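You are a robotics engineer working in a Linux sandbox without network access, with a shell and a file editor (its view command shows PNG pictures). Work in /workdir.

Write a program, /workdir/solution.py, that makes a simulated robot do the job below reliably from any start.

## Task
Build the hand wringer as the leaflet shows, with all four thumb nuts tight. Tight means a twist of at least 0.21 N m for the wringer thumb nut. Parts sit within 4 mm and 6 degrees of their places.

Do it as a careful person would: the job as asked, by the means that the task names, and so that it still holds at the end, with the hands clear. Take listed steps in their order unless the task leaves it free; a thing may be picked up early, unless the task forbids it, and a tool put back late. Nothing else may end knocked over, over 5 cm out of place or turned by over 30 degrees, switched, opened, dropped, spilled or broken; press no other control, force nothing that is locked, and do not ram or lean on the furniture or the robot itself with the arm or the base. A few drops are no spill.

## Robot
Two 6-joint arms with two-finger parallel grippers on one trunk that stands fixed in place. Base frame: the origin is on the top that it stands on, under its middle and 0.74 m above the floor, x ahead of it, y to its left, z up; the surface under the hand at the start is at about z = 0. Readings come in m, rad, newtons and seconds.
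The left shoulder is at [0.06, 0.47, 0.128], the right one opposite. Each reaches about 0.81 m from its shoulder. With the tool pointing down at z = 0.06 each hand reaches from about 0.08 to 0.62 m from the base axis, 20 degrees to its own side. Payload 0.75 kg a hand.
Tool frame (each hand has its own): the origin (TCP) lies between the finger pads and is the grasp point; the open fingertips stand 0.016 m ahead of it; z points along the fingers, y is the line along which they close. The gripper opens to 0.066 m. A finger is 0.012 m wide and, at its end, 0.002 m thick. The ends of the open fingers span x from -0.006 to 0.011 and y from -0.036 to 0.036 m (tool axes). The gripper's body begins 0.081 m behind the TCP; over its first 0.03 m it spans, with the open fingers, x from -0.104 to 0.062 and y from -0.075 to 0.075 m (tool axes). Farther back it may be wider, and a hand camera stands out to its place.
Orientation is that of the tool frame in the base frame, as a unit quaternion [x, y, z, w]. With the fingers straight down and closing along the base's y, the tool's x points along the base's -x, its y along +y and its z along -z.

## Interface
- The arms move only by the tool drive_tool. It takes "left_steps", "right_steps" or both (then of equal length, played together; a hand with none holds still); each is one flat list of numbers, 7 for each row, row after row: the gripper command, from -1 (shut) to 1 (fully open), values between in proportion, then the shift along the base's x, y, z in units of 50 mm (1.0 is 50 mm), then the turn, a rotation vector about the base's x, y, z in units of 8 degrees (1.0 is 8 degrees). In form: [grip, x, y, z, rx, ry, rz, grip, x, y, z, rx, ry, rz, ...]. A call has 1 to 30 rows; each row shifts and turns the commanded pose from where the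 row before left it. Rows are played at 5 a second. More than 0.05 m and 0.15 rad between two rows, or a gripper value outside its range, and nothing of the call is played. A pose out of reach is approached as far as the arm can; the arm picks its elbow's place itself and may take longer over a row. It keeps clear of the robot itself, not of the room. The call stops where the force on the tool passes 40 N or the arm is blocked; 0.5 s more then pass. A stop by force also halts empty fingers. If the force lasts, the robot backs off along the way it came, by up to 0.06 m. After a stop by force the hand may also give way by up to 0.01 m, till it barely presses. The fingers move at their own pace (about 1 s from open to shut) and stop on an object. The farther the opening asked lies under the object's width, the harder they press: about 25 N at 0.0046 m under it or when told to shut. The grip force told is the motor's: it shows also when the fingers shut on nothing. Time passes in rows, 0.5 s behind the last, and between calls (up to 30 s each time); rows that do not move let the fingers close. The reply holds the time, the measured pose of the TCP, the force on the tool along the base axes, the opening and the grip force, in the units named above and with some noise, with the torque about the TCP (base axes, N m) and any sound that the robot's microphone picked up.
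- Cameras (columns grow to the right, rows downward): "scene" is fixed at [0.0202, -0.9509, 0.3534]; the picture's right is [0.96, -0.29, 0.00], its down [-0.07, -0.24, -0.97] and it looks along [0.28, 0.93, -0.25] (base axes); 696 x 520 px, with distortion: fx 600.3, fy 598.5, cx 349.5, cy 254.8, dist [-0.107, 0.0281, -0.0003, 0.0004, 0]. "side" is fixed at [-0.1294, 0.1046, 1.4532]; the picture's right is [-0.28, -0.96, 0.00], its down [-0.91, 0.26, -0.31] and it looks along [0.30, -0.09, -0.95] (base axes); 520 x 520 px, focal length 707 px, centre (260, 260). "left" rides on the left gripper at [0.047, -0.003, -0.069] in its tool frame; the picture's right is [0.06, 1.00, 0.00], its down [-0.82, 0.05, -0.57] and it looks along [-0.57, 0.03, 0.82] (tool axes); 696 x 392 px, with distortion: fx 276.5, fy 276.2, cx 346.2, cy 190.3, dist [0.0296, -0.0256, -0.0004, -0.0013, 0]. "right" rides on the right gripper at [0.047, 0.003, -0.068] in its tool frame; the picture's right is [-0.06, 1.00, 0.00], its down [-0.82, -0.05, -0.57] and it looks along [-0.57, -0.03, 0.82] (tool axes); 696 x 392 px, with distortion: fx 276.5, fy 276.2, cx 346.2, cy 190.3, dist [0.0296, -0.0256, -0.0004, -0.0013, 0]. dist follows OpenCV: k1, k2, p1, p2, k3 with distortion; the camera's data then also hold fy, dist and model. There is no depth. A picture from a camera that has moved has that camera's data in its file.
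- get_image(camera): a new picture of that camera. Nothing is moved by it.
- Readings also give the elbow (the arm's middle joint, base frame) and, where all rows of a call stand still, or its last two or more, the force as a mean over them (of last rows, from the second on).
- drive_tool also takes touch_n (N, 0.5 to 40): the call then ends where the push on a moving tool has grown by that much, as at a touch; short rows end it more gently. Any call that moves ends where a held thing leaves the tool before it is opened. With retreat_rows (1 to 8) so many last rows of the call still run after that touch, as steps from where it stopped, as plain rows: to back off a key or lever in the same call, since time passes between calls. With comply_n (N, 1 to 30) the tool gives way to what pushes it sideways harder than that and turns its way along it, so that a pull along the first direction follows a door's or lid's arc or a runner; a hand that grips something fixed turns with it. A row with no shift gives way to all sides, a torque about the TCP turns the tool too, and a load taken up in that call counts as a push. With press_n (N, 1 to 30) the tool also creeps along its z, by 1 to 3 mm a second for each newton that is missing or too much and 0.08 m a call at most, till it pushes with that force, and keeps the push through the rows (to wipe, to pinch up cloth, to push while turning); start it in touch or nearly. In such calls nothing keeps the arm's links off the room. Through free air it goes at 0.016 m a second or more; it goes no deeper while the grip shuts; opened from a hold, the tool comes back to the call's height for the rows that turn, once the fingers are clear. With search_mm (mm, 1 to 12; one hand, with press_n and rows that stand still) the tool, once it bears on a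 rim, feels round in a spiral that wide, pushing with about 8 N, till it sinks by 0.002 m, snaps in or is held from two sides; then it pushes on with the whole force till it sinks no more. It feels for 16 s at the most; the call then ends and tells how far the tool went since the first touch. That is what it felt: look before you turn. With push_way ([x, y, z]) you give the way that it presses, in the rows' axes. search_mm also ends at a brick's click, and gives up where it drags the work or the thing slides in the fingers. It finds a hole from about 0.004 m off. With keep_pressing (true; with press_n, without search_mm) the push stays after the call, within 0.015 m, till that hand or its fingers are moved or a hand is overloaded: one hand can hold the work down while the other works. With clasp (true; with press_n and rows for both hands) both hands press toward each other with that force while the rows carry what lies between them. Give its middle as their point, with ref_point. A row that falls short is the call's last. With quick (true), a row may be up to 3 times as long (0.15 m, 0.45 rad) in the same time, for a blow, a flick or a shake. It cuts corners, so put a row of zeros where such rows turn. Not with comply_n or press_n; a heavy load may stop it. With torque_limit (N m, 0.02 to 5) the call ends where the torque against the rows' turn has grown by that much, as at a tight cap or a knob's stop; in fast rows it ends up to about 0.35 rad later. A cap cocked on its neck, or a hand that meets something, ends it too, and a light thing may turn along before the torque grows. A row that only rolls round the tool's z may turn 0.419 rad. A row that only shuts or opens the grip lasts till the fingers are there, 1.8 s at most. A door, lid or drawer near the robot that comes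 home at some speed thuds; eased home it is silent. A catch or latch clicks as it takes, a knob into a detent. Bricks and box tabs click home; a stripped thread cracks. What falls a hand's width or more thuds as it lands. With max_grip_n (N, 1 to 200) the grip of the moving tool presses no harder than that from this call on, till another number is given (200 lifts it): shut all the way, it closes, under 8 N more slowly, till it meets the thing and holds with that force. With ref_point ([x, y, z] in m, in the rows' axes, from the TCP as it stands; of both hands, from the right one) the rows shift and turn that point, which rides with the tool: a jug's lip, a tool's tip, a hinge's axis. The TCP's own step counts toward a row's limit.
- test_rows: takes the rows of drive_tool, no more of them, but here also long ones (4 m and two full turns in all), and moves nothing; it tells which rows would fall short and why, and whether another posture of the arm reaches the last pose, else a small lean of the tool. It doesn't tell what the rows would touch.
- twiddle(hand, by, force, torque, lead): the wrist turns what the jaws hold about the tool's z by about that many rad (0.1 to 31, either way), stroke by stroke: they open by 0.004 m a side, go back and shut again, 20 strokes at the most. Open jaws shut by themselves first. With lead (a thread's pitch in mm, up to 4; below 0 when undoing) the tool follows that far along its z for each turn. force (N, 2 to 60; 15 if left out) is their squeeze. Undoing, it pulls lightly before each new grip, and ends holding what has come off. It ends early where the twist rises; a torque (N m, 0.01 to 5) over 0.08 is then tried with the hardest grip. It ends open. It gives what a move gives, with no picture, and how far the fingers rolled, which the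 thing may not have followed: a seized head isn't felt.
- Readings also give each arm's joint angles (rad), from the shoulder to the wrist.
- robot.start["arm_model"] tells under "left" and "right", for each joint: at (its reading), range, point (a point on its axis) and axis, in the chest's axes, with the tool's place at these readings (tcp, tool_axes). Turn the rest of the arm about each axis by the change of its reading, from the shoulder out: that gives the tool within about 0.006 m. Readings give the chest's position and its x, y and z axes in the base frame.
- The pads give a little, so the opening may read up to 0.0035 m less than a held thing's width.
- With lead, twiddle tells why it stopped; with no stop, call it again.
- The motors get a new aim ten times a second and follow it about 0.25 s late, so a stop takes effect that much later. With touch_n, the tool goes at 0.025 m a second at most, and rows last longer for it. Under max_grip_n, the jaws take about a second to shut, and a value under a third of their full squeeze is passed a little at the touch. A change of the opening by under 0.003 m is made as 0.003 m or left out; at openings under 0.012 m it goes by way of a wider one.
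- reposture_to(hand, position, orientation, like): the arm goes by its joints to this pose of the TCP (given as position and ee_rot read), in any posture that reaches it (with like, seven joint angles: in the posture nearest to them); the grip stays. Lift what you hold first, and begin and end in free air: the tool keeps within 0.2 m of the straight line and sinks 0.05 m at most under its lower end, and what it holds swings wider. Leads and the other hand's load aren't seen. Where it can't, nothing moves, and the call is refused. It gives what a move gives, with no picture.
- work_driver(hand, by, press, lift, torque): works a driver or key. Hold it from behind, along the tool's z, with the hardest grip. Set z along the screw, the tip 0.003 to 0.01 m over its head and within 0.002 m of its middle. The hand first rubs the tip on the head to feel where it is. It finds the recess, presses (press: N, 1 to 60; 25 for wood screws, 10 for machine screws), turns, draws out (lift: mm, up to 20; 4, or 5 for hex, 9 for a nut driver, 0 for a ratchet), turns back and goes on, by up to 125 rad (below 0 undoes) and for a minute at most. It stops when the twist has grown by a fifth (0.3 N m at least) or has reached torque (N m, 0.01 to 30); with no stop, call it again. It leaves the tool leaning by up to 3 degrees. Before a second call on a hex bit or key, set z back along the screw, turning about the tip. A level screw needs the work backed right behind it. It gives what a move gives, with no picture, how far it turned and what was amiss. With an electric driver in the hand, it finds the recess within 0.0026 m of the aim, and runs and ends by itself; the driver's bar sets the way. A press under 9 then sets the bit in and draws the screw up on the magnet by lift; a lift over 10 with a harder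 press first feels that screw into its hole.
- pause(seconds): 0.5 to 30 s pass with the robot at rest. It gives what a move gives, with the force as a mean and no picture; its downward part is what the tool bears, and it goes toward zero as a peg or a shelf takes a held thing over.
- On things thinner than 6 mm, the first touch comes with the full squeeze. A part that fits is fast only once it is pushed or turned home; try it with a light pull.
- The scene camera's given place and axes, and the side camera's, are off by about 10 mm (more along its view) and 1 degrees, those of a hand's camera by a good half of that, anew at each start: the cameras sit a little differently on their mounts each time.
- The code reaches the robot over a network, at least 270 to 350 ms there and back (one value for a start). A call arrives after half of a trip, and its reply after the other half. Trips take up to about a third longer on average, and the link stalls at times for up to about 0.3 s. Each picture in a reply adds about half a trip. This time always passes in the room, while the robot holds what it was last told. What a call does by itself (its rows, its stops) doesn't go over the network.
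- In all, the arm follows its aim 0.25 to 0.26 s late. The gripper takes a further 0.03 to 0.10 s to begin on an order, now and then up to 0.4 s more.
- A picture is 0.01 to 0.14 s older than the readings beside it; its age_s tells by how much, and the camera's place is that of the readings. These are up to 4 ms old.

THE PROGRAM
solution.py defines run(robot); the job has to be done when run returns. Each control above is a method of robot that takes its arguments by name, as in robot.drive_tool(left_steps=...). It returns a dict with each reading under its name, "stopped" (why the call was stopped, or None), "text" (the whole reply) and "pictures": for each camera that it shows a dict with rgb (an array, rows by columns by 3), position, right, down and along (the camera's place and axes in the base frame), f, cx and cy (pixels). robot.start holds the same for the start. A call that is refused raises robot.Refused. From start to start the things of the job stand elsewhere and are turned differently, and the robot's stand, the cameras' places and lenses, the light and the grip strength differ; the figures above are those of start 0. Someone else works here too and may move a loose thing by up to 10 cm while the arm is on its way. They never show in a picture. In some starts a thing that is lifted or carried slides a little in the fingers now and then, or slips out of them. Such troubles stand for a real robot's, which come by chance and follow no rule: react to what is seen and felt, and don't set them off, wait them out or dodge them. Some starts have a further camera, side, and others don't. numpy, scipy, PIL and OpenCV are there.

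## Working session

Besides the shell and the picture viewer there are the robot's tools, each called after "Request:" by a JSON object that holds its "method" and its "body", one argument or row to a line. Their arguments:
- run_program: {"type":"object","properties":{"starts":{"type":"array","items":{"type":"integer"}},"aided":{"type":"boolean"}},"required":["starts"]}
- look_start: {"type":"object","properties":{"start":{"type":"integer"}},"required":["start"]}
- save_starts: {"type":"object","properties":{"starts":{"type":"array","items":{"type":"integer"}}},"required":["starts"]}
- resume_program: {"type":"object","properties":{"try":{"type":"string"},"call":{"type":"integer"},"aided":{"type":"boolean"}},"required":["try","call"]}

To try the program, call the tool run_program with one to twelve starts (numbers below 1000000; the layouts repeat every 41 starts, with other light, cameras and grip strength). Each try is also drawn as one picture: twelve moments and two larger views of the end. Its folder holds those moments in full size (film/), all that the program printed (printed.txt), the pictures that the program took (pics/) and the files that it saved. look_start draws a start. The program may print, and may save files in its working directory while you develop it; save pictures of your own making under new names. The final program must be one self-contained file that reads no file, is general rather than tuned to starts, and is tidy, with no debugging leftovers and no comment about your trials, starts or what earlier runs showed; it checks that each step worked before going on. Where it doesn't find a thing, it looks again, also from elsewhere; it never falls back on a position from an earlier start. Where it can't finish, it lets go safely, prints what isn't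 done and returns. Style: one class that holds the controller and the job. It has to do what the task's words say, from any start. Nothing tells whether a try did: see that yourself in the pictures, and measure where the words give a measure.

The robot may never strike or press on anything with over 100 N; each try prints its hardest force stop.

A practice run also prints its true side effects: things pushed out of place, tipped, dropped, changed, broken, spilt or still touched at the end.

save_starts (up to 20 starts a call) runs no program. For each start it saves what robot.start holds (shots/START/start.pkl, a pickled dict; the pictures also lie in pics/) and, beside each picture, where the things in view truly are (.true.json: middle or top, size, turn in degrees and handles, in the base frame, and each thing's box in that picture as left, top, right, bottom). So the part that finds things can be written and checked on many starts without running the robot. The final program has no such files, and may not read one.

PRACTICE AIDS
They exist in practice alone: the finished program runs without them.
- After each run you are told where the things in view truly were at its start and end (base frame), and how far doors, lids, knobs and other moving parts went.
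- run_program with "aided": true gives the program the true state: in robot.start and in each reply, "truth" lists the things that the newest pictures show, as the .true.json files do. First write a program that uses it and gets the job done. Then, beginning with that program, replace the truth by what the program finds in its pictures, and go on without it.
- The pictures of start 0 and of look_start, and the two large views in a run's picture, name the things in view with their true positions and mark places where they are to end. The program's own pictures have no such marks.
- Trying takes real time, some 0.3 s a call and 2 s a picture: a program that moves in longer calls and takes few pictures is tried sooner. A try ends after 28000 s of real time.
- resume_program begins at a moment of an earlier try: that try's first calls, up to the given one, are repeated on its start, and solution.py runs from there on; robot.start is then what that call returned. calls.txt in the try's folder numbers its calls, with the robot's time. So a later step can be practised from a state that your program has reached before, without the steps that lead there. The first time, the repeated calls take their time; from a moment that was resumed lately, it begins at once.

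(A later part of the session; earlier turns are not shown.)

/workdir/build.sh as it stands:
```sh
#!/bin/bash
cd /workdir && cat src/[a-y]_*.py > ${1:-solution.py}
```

Request:
{"method": "resume_program", "body": {
  "try": "040_start146",
  "call": 838,
  "aided": true
}}

```text
start 146: the program ran to its end; ended at 2635 s after 116 calls; force stops 0; side effects: none; picture: runs/042_start146/film.png
truly, at the start (base frame, m): drip pan middle [0.21, 0.046, 0.018], turned 147.0 degrees; drive roller middle [0.327, 0.277, 0.05], turned -90.0 degrees; pressure roller middle [0.247, 0.29, 0.05], turned -90.0 degrees; tall bearing block middle [0.292, -0.414, 0.029], turned -101.0 degrees; short bearing block middle [0.414, -0.261, 0.019], turned -177.0 degrees; tall bearing block middle [0.493, -0.316, 0.029], turned -114.0 degrees; short bearing block middle [0.453, -0.412, 0.019], turned 97.0 degrees; wringer yoke middle [0.443, 0.323, 0.019], turned 79.0 degrees; rubber buffer middle [0.316, -0.098, 0.019], turned 160.0 degrees; rubber buffer middle [0.414, -0.19, 0.019], turned -110.0 degrees; rubber buffer middle [0.275, -0.157, 0.019], turned 151.0 degrees; rubber buffer middle [0.37, -0.296, 0.019], turned 91.0 degrees; wringer thumb nut middle [0.326, -0.225, 0.017], turned 121.0 degrees; wringer thumb nut middle [0.32, -0.28, 0.017], turned -85.0 degrees; wringer thumb nut middle [0.196, -0.204, 0.017], turned -151.0 degrees; wringer thumb nut middle [0.358, -0.152, 0.017], turned 48.0 degrees
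truly, at the end (base frame, m): drip pan middle [0.422, 0.0, 0.032], turned 90.0 degrees; drive roller middle [0.422, -0.013, 0.064], turned -90.0 degrees; pressure roller middle [0.423, 0.002, 0.105], turned 90.0 degrees; tall bearing block middle [0.423, 0.099, 0.085], turned -90.0 degrees; short bearing block middle [0.422, -0.098, 0.116], turned 90.0 degrees; tall bearing block middle [0.422, -0.098, 0.085], turned 90.0 degrees; short bearing block middle [0.423, 0.099, 0.116], turned 90.0 degrees; wringer yoke middle [0.421, 0.001, 0.156], turned -90.0 degrees; rubber buffer middle [0.451, 0.099, 0.136], turned 113.0 degrees; rubber buffer middle [0.393, -0.097, 0.136], turned 83.0 degrees; rubber buffer middle [0.395, 0.099, 0.136], turned 127.0 degrees; rubber buffer middle [0.45, -0.098, 0.136], turned -106.0 degrees; wringer thumb nut middle [0.394, 0.099, 0.163], turned -135.0 degrees; wringer thumb nut middle [0.394, -0.097, 0.163], turned -58.0 degrees; wringer thumb nut middle [0.45, 0.099, 0.163], turned -102.0 degrees; wringer thumb nut middle [0.45, -0.097, 0.163], turned 153.0 degrees
0, 0), ((450, -97, 163), 154.0, 0)]
before [450.3  96.2] [((421, 1, 156), -90.0, 0), ((394, 99, 163), -134.0, 0), ((394, -97, 163), -55.0, 0), ((450, 99, 164), -47.0, 0), ((450, -97, 163), 154.0, 0)]
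  limit 0.33 stopped False grip 0.1
after [((421, 1, 156), -90.0, 0), ((394, 99, 163), -134.0, 0), ((394, -97, 163), -55.0, 0), ((450, 99, 163), -102.0, 0), ((450, -97, 163), 154.0, 0)]
before [394.3  96.6] [((421, 1, 156), -90.0, 0), ((394, 99, 163), -134.0, 0), ((394, -97, 163), -55.0, 0), ((450, 99, 163), -102.0, 0), ((450, -97, 163), 154.0, 0)]
  limit 0.22 stopped True grip 30.9
after [((421, 1, 156), -90.0, 0), ((394, 99, 163), -134.0, 0), ((394, -97, 163), -55.0, 0), ((450, 99, 163), -102.0, 0), ((450, -97, 163), 154.0, 0)]
before [394.3  96.6] [((421, 1, 156), -90.0, 0), ((394, 99, 163), -134.0, 0), ((394, -97, 163), -55.0, 0), ((450, 99, 163), -102.0, 0), ((450, -97, 163), 154.0, 0)]
  limit 0.33 stopped True grip 31.1
after [((421, 1, 156), -90.0, 0), ((394, 99, 163), -135.0, 0), ((394, -97, 163), -55.0, 0), ((450, 99, 163), -102.0, 0), ((450, -97, 163), 154.0, 0)]
before [ 448.8 -100.6] [((421, 1, 156), -90.0, 0), ((394, 99, 163), -135.0, 0), ((394, -97, 163), -55.0, 0), ((450, 99, 163), -102.0, 0), ((450, -97, 163), 154.0, 0)]
  limit 0.22 stopped True grip 30.5
after [((421, 1, 156), -90.0, 0), ((394, 99, 163), -135.0, 0), ((394, -97, 163), -55.0, 0), ((450, 99, 163), -102.0, 0), ((450, -97, 163), 153.0, 0)]
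before [ 448.8 -100.6] [((421, 1, 156), -90.0, 0), ((394, 99, 163), -135.0, 0), ((394, -97, 163), -55.0, 0), ((450, 99, 163), -102.0, 0), ((450, -97, 163), 153.0, 0)]
  limit 0.33 stopped False grip 0.0
after [((421, 1, 156), -90.0, 0), ((394, 99, 163), -135.0, 0), ((394, -97, 163), -55.0, 0), ((450, 99, 163), -102.0, 0), ((450, -97, 163), 153.0, 0)]
before [ 392.8 -100.2] [((421, 1, 156), -90.0, 0), ((394, 99, 163), -135.0, 0), ((394, -97, 163), -55.0, 0), ((450, 99, 163), -102.0, 0), ((450, -97, 163), 153.0, 0)]
  limit 0.22 stopped True grip 31.1
after [((421, 1, 156), -90.0, 0), ((394, 99, 163), -135.0, 0), ((394, -97, 163), -55.0, 0), ((450, 99, 163), -102.0, 0), ((450, -97, 163), 153.0, 0)]
before [ 392.8 -100.2] [((421, 1, 156), -90.0, 0), ((394, 99, 163), -135.0, 0), ((394, -97, 163), -55.0, 0), ((450, 99, 163), -102.0, 0), ((450, -97, 163), 153.0, 0)]
  limit 0.33 stopped False grip 0.1
after [((421, 1, 156), -90.0, 0), ((394, 99, 163), -135.0, 0), ((394, -97, 163), -58.0, 0), ((450, 99, 163), -102.0, 0), ((450, -97, 163), 153.0, 0)]
```

```bash
cd /workdir; ./build.sh; cmp solution.py old/solution_038.py && echo restored
```

```text
restored
```

```bash
cd /workdir; cmp solution.py old/solution_038.py && echo same; ls runs/042_start146 runs/042_start146/pics | tr '\n' ' '; echo; head -c 2600 runs/042_start146/printed.txt; echo; grep -n "WIND\|!!\|NOTE\|view " runs/042_start146/log.txt | cut -c1-230 | head -60
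```

```text
same
runs/042_start146: calls.txt film film.png log.txt pics printed.txt solution.py view001.pkl view002.pkl view003.pkl view004.pkl view005.pkl view006.pkl view007.pkl view008.pkl view009.pkl view010.pkl view011.pkl view012.pkl view013.pkl view014.pkl view015.pkl view016.pkl view017.pkl view018.pkl view019.pkl view020.pkl view021.pkl view022.pkl view023.pkl view024.pkl view025.pkl view026.pkl view027.pkl view028.pkl view029.pkl view030.pkl view031.pkl view032.pkl view033.pkl  runs/042_start146/pics: 1003_right.json 1003_right.png 1008_right.json 1008_right.png 1010_right.json 1010_right.png 1015_right.json 1015_right.png 1020_right.json 1020_right.png 905_right.json 905_right.png 907_right.json 907_right.png 909_right.json 909_right.png 911_right.json 911_right.png 915_left.json 915_left.png 917_left.json 917_left.png 919_left.json 919_left.png 921_left.json 921_left.png 926_left.json 926_left.png 928_left.json 928_left.png 932_left.json 932_left.png 937_left.json 937_left.png 939_left.json 939_left.png 943_left.json 943_left.png 948_left.json 948_left.png 950_left.json 950_left.png 955_left.json 955_left.png 960_left.json 960_left.png 962_left.json 962_left.png 967_left.json 967_left.png 972_left.json 972_left.png 975_right.json 975_right.png 980_right.json 980_right.png 985_right.json 985_right.png 987_right.json 987_right.png 992_right.json 992_right.png 997_right.json 997_right.png 999_right.json 999_right.png 
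[('drip pan', [0.422, 0.0, 0.032], 0), ('drive roller', [0.423, -0.013, 0.064], 34), ('pressure roller', [0.423, 0.002, 0.105], 11), ('tall bearing block', [0.423, 0.099, 0.085], 0), ('short bearing block', [0.422, -0.098, 0.116], 0), ('tall bearing block', [0.422, -0.098, 0.085], 0), ('short bearing block', [0.423, 0.099, 0.116], 0), ('wringer yoke', [0.421, 0.001, 0.156], 0), ('rubber buffer', [0.451, 0.099, 0.136], 0), ('rubber buffer', [0.394, -0.097, 0.136], 0), ('rubber buffer', [0.395, 0.099, 0.136], 0), ('rubber buffer', [0.45, -0.098, 0.136], 0), ('wringer thumb nut', [0.394, 0.099, 0.163], 0), ('wringer thumb nut', [0.394, -0.097, 0.163], 0), ('wringer thumb nut', [0.45, 0.099, 0.164], 0), ('wringer thumb nut', [0.45, -0.097, 0.163], 0)]
before [450.3  96.2] [((421, 1, 156), -90.0, 0), ((394, 99, 163), -134.0, 0), ((394, -97, 163), -55.0, 0), ((450, 99, 164), 8.0, 0), ((450, -97, 163), 154.0, 0)]
  limit 0.22 stopped False grip 0.1
after [((421, 1, 156), -90.0, 0), ((394, 99, 163), -134.0, 0), ((394, -97, 163), -55.0, 0), ((450, 99, 164), -47.0, 0), ((450, -97, 163), 154.0, 0)]
before [450.3  96.2] [((421, 1, 156), -90.0, 0), ((394, 99, 163), -134.0, 0), ((394, -97, 163), -55.0, 0), ((450, 99, 164), -47.0, 0), ((450, -97, 163), 154.0, 0)]
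  limit 0.33 stopped False grip 0.1
after [((421, 1, 156), -90.0, 0), ((394, 99, 163), -134.0, 0), ((394, -97, 163), -55.0, 0), ((450, 99, 163), -102.0, 0), ((450, -97, 163), 154.0, 0)]
before [394.3  96.6] [((421, 1, 156), -90.0, 0), ((394, 99, 163), -134.0, 0), ((394, -97, 163), -55.0, 0), ((450, 99, 163), -102.0, 0), ((450, -97, 163), 154.0, 0)]
  limit 0.22 stopped True grip 30.9
after [((421, 1, 156), -90.0, 0), ((394, 99, 163), -134.0, 0), ((394, -97, 163), -55.0, 0), ((450, 99, 163), -102.0, 0), ((450, -97, 163), 154.0, 0)]
before [394.3  96.6] [((421, 1, 156), -90.0, 0), ((394, 99, 163), -134.0, 0), ((394, -97, 163), -55.0, 0), ((450, 99, 163), -102.0, 0), ((450, -97, 163), 154.0, 0)]
  limit 0.33 stopped True grip 31.1
after [((421, 1, 156), -90.0, 0), ((394, 99, 163), -135.0, 0), ((394, -97, 163), -55.0, 0), ((450, 99, 163), -102.0, 0), ((450, -97, 163), 154.0, 0)]
before [ 448.8 -100.6] [((421, 1, 156), -90.0, 0), ((394, 99, 163), -135.0, 0), ((394, -97, 163), -55.0, 0), ((450, 99, 163), -102.0, 0), ((450, -97, 163), 154.0, 0)]
  limit 0.22 stopped True grip 30.5
after [((421, 1, 156), -90.0, 0), ((394, 99, 163), -135.0, 0), ((394, -97, 163), -55.0, 0), ((450, 99, 163), -102.0, 0), ((450, -97, 163), 153.0, 0)]
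before [ 448.8 -100.6] [((421, 1, 156), -90.0, 0), ((394, 99, 163), -135.0, 0), ((394, -97
3:     view 1 crept [-0.2  0.3  0.5]
5:     view 2 crept [-0.2  0.5  0.2]
7:     view 3 crept [ 0.8 -0.6 -0.2]
9:     view 4 crept [ 1.  -0.7 -0.1]
13:     view 5 crept [ 2.3  1.4 -0. ]
15:     view 6 crept [0.3 0.  0.9]
17:     view 7 crept [-1.   1.3 -0.5]
19:     view 8 crept [-0.5  1.9 -1. ]
23:     view 9 crept [ 0.5  0.4 -0.3]
24:NOTE base [0.0.0.][0.0.0.]
26:     view 10 crept [-0.2 -0.3 -0.2]
30:     view 11 crept [ 0.3 -0.2 -0.6]
33:  WIND n8 lim 0.22 False ang -0 f0 [0.01, 0.16, -0.04]
36:     view 12 crept [-0.3 -0.  -0.1]
38:     view 13 crept [-0.2 -0.3 -0.5]
42:     view 14 crept [-0.1 -0.3 -0.2]
45:  WIND n8 lim 0.33 False ang -0 f0 [-0.08, 0.01, -0.01]
48:     view 15 crept [-0.  -0.1 -0.1]
50:     view 16 crept [-0.2  0.4 -0.3]
55:     view 17 crept [ 0.1  0.2 -0.5]
56:  !! #53 stopped in row 4 (left hand): the torque grew by the amount asked; the commanded pose is now the measured one []
58:  WIND n8 lim 0.22 True ang 6 f31 [-0.15, -0.14, 0.48]
61:     view 18 crept [-0.   0.4 -0.4]
63:     view 19 crept [-0.3  0.4 -0.5]
68:     view 20 crept [-0.1  0.4 -0.4]
69:  !! #65 stopped in row 4 (left hand): the torque grew by the amount asked; the commanded pose is now the measured one []
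71:  WIND n8 lim 0.33 True ang 7 f31 [-0.13, -0.05, -0.06]
74:     view 21 crept [ 0.1  0.3 -0.2]
77:     view 22 crept [-0.1  0.  -0.2]
82:     view 23 crept [ 0.  -0.1 -0.7]
83:  !! #78 stopped in row 8 (right hand): the torque grew by the amount asked; the commanded pose is now the measured one []
85:  WIND n8 lim 0.22 True ang 22 f30 [-0.18, -0.01, 0.42]
88:     view 24 crept [-0.   0.1  0.3]
90:     view 25 crept [ 0.2 -0.1 -0.2]
94:     view 26 crept [-0.1 -0.1 -0.6]
97:  WIND n8 lim 0.33 False ang -0 f0 [-0.01, 0.04, -0.04]
100:     view 27 crept [ 0.1  0.1 -0.1]
102:     view 28 crept [ 0.2 -0.2  0.1]
106:     view 29 crept [-0.1  0.   0. ]
107:  !! #100 stopped in row 5 (right hand): the torque grew by the amount asked; the commanded pose is now the measured one []
109:  WIND n8 lim 0.22 True ang 8 f31 [0.31, -0.03, -0.31]
112:     view 30 crept [-0.  -0.1 -0. ]
114:     view 31 crept [ 0.2 -0.1 -0.1]
119:     view 32 crept [ 0.  -0.3 -0.2]
122:  WIND n8 lim 0.33 False ang 0 f0 [0.0, 0.07, -0.1]
125:     view 33 crept [-0.1 -0.  -0. ]
```

```bash
cd /workdir; grep -n "" runs/042_start146/log.txt | sed -n 30,75p | cut -c1-200; sed -n 2222,2312p solution.py
```

```text
30:     view 11 crept [ 0.3 -0.2 -0.6]
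31:     l t=2466 #30 n14 err [ 0.7 -0.2 -1.3] [ 0.3  0.5  2.7  1.2 -5.3 -1. ] [-11.    5.3  -1.9] w26.7 
32:     l t=2470 #31 n9 err [ 2.6 -1.2 -2.5] [  1.9   9.3  -0.4 -18.6  -9.7  10.5] [ 6.  -2.7  4.5] w34.5 
33:  WIND n8 lim 0.22 False ang -0 f0 [0.01, 0.16, -0.04]
34:     l open 35.0 -> w34.5 f0.1
35:     l t=2473 #33 n4 err [-1.1 -0.  -0. ] [-1.4 -1.6  1.1  3.1  2.5 -2.2] [ 0.6  1.2 -5.3] w34.5 
36:     view 12 crept [-0.3 -0.  -0.1]
37:     l t=2476 #35 n6 err [-0.6 -0.3 -0.8] [-1.4 -2.9  7.1 -0.2 -5.9  1.2] [-7.9  3.1 -2.6] w34.5 
38:     view 13 crept [-0.2 -0.3 -0.5]
39:     l t=2479 #37 n5 err [-0.2  0.6  1.5] [ 2.6 -3.   1.7 -7.5  2.2 14.8] [ 8.8 -4.5  0.3] w34.5 
40:     l t=2481 #38 n5 err [ 0.1 -0.8  1.1] [ -1.9   2.5  -9.8  10.8   7.5 -11.1] [ 0.6 -1.2  3.5] w34.5 
41:     l t=2483 #39 n6 err [ 1.2  0.7 -0.1] [ 1.8  0.8 -1.2  1.9 -1.3 -0.4] [ 0.8 -1.4  2.6] w34.5 
42:     view 14 crept [-0.1 -0.3 -0.2]
43:     l t=2488 #41 n14 err [ 0.6 -0.6 -0.9] [-0.2  5.7 -7.  -1.   1.8 -4.8] [-12.6   5.2  -1.8] w26.9 
44:     l t=2492 #42 n9 err [ 1.3 -0.3 -2. ] [  1.4   4.3   3.3 -12.7  -8.    7.1] [ 2.2 -0.7  3.4] w35.0 
45:  WIND n8 lim 0.33 False ang -0 f0 [-0.08, 0.01, -0.01]
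46:     l open 35.0 -> w35.0 f0.1
47:     l t=2495 #44 n4 err [-1.7  0.5 -0.1] [-2.5 -4.7  4.2  8.   0.5 -7.9] [ 0.4  0.4 -5.2] w35.0 
48:     view 15 crept [-0.  -0.1 -0.1]
49:     l t=2500 #46 n14 err [ 0.5  0.8 -0.8] [ 0.2 -1.2  4.8  3.9 -2.6  4. ] [-8.3 10.  -4.5] w35.0 
50:     view 16 crept [-0.2  0.4 -0.3]
51:     l t=2503 #48 n7 err [ 0.2 -0.2  0.3] [ 2.4  1.1 -2.8 -6.   1.1  5.3] [ 7.4 -8.1  2.1] w35.0 
52:     l t=2505 #49 n5 err [1.  0.4 1.1] [ 0.3 -4.6  4.1  4.3 -6.7  1. ] [ 10.3 -10.9   4.5] w35.0 
53:     l t=2507 #50 n6 err [-0.9 -0.2  0.1] [-0.8 -1.3  2.  -1.8  0.3  1. ] [  9.1 -11.7   3.8] w35.0 
54:     l t=2510 #51 n6 err [1.4 0.4 1.2] [ 1.6  3.2 -9.4  2.6  5.9  1.9] [ 9.2 -8.7  3.2] w35.0 
55:     view 17 crept [ 0.1  0.2 -0.5]
56:  !! #53 stopped in row 4 (left hand): the torque grew by the amount asked; the commanded pose is now the measured one []
57:     l t=2513 #54 n1 err [ 2.3 -0.6  0.7] [  1.8   0.1  -2.6   2.   -7.6 -28.9] [-3.5  4.9 -4.7] w26.2 U
58:  WIND n8 lim 0.22 True ang 6 f31 [-0.15, -0.14, 0.48]
59:     l open 35.0 -> w35.2 f0.0
60:     l t=2517 #56 n4 err [-1.3 -0.1 11.5] [ -1.3 -17.7  -9.2  -1.8   2.8  -3.8] [-8.9 11.3 -5.7] w35.2 U
61:     view 18 crept [-0.   0.4 -0.4]
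62:     l t=2520 #58 n7 err [ 1.7 -0.8  0.1] [ -0.1  11.3 -19.8   3.8   9.5  -9.8] [ 0.1 -0.4  1.1] w35.2 
63:     view 19 crept [-0.3  0.4 -0.5]
64:     l t=2523 #60 n7 err [ 1.2 -0.1  0.5] [ 2.   2.5 -6.1 -1.   0.9  1.9] [ 10.6 -11.8   4.6] w35.2 
65:     l t=2525 #61 n5 err [ 0.8  0.8 -0.7] [ 3.8 -3.4  8.  -3.8 -7.4  3.4] [  8.3 -11.4   3.5] w35.2 
66:     l t=2528 #62 n6 err [-0.1 -0.5  1.3] [ -2.    4.3 -11.6   3.    9.2  -3.4] [ 9.8 -9.4  2.9] w35.2 
67:     l t=2530 #63 n6 err [-0.3  0.2 -0.3] [-1.3  0.1  0.8  3.   0.9 -3. ] [  9.8 -10.7   3. ] w35.2 
68:     view 20 crept [-0.1  0.4 -0.4]
69:  !! #65 stopped in row 4 (left hand): the torque grew by the amount asked; the commanded pose is now the measured one []
70:     l t=2534 #66 n1 err [-1.1 -0.9 -0.1] [ -4.4   1.2  -1.7   4.1   2.3 -19. ] [-10.3  11.1 -12.3] w26.5 U
71:  WIND n8 lim 0.33 True ang 7 f31 [-0.13, -0.05, -0.06]
72:     l open 35.0 -> w35.4 f0.0
73:     l t=2538 #68 n4 err [ 0.3  0.3 10.1] [ -0.8 -14.8  -9.    4.2  -0.2  -9.9] [-8.8 11.4 -6.2] w35.4 U
74:     view 21 crept [ 0.1  0.3 -0.2]
75:     l t=2542 #70 n15 err [ 0.1 -1.3  2.6] [-3.3 -0.7 -8.5 -2.8  2.5 -8.1] [ 4.  -2.3  3.1] w35.4 

    @contextmanager
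    def fingers_round(self, nut, level):
        """Keeps open fingers round a nut as if it were at a level; gives the arm and the joint angles of its stroke."""
        arm = self.arms[int(nut.pose[1, 3] < self.base[1, 3])]
        tools = turning_stroke(arm, make_room(self.things(nut), self.station), frame((*nut.pose[:2, 3], MAT_TOP + level * MM)))
        if len(tools) < 3:
            raise Setback('there is no room to turn a thumb nut')
        self.make_way_for(arm)
        arm.opening = NUT_OPENING
        self.travel_to(arm, shifted(tools[len(tools) // 2], LIFT * Z))
        tools = self.base_in(self.snap(arm), *self.built()) @ inverse(self.base) @ tools
        self.follow(arm, readings_for(arm, shifted(tools[len(tools) // 2::-1], LIFT * Z))[0])
        self.settle(arm, shifted(tools[0], 22 * MM * Z), 12 * MM * Z, 1 * MM)
        try:
            self.glide(arm, tools[0], 4 * MM, trust=0)
            if gap_between(self.tool(arm), tools[0])[0] > 9 * MM:
                raise Setback('the fingers did not get round a thumb nut')
            yield arm, readings_for(arm, tools)[0]
        except Setback:
            self.may_have_shifted = True
            raise
        finally:
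            self.set_opening(arm, NUT_OPENING)
            self.glide(arm, shifted(self.tool(arm), LIFT * Z))

    def wind(self, arm, nut, stroke, torque, slowness=1):
        """Turns a nut through one stroke and goes back with open fingers, unless the twist grows to a torque; tells if it did."""
        path = np.concatenate([np.linspace(a, b, slowness + 1)[1:] for a, b in zip(stroke, stroke[1:])])
        start = true_tool(arm, stroke[0])
        if (start - self.tool(arm))[2, 3] > 1.5 * MM:
            self.glide(arm, start, trust=0)
        try:
            self.follow(arm, path, trust=0, opening=0, torque_limit=torque, max_grip_n=200)
            is_stopped = False
        except Twisted:
            self.follow(arm, [stroke[np.linalg.norm(stroke - arm.joints, axis=1).argmin()]], trust=0)
            is_stopped = True
        if not 23 * MM < arm.width < 30 * MM:
            raise Setback('the fingers did not close on a thumb nut as they should')
        if not is_stopped:
            nut.turned += roll_of(stroke)
            raised = readings_for(arm, shifted(true_tool(arm, stroke[::-1]), 4 * MM * Z))[0]
            self.follow(arm, [*raised, stroke[0]], opening=NUT_OPENING)
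            if gap_between(self.tool(arm), start)[0] > 6 * MM:
                raise Setback('the fingers have strayed from a thumb nut')
        return is_stopped

    def spin_down(self, nut):
        """Runs a nut most of its way down with the fingertips, which pass over the yoke's bar and so have long strokes."""
        with self.fingers_round(nut, NUT_ABOVE_BAR) as (arm, stroke):
            is_stopped = False
            while nut.turned < FREE_RUN and not is_stopped:
                is_stopped = self.wind(arm, nut, stroke, SNUG_TORQUE)

    def tighten(self, nut):
        """Turns a nut with a deep grip till the twist stops the hand. It is tight if that comes again at the next visit.

        That visit begins with firmer pulls, in which weak fingers slip, for more turns than the thread has.
        A stop that comes before the thread can be used up has to come at one more visit."""
        with self.fingers_round(nut, NUT_TIGHT) as (arm, stroke):
            firm_pulls = [(stroke[:8], FIRM_TORQUE, 2)] * max(1, round((WHOLE_RUN - nut.turned) / roll_of(stroke[:8])))
            checks = [*firm_pulls, (stroke[:8], TIGHT_TORQUE, 2)] if nut.is_snug else []
            pulls = checks + [(stroke, SNUG_TORQUE)] * int(LAST_RUN / roll_of(stroke))
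            stopped_in = next((index for index, pull in enumerate(pulls) if self.wind(arm, nut, *pull)), np.inf)
        nut.pose = frame((*nut.pose[:2, 3], MAT_TOP + NUT_TIGHT * MM))
        nut.is_snug = True
        nut.stops = nut.stops + 1 if stopped_in < len(checks) else 0
        if nut.stops >= (1 if nut.turned > LEAST_RUN else 2):
            nut.is_tight = self.is_in_place(arm, nut)
            self.may_have_shifted |= not nut.is_tight

    def tighten_nuts(self):
        """Runs all four nuts down, then goes round them till each has shown that it is tight."""
        nuts = [part for part in self.fitted() if part.kind is NUT]
        for nut in nuts:
            nut.turned, nut.stops, nut.is_snug = 0, 0, False
            for _ in range(2):
                if nut.turned < FREE_RUN / 2:
                    self.attempt(self.spin_down, nut)
        for _ in range(8):
            nuts.reverse()
            for nut in nuts:
                if not nut.is_tight:
                    self.attempt(self.tighten, nut)

    # ------------------------------------------------------------ the whole job

    def assemble(self):
        """Puts all parts into their places, in the leaflet's order."""
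        for _ in range(3):
```

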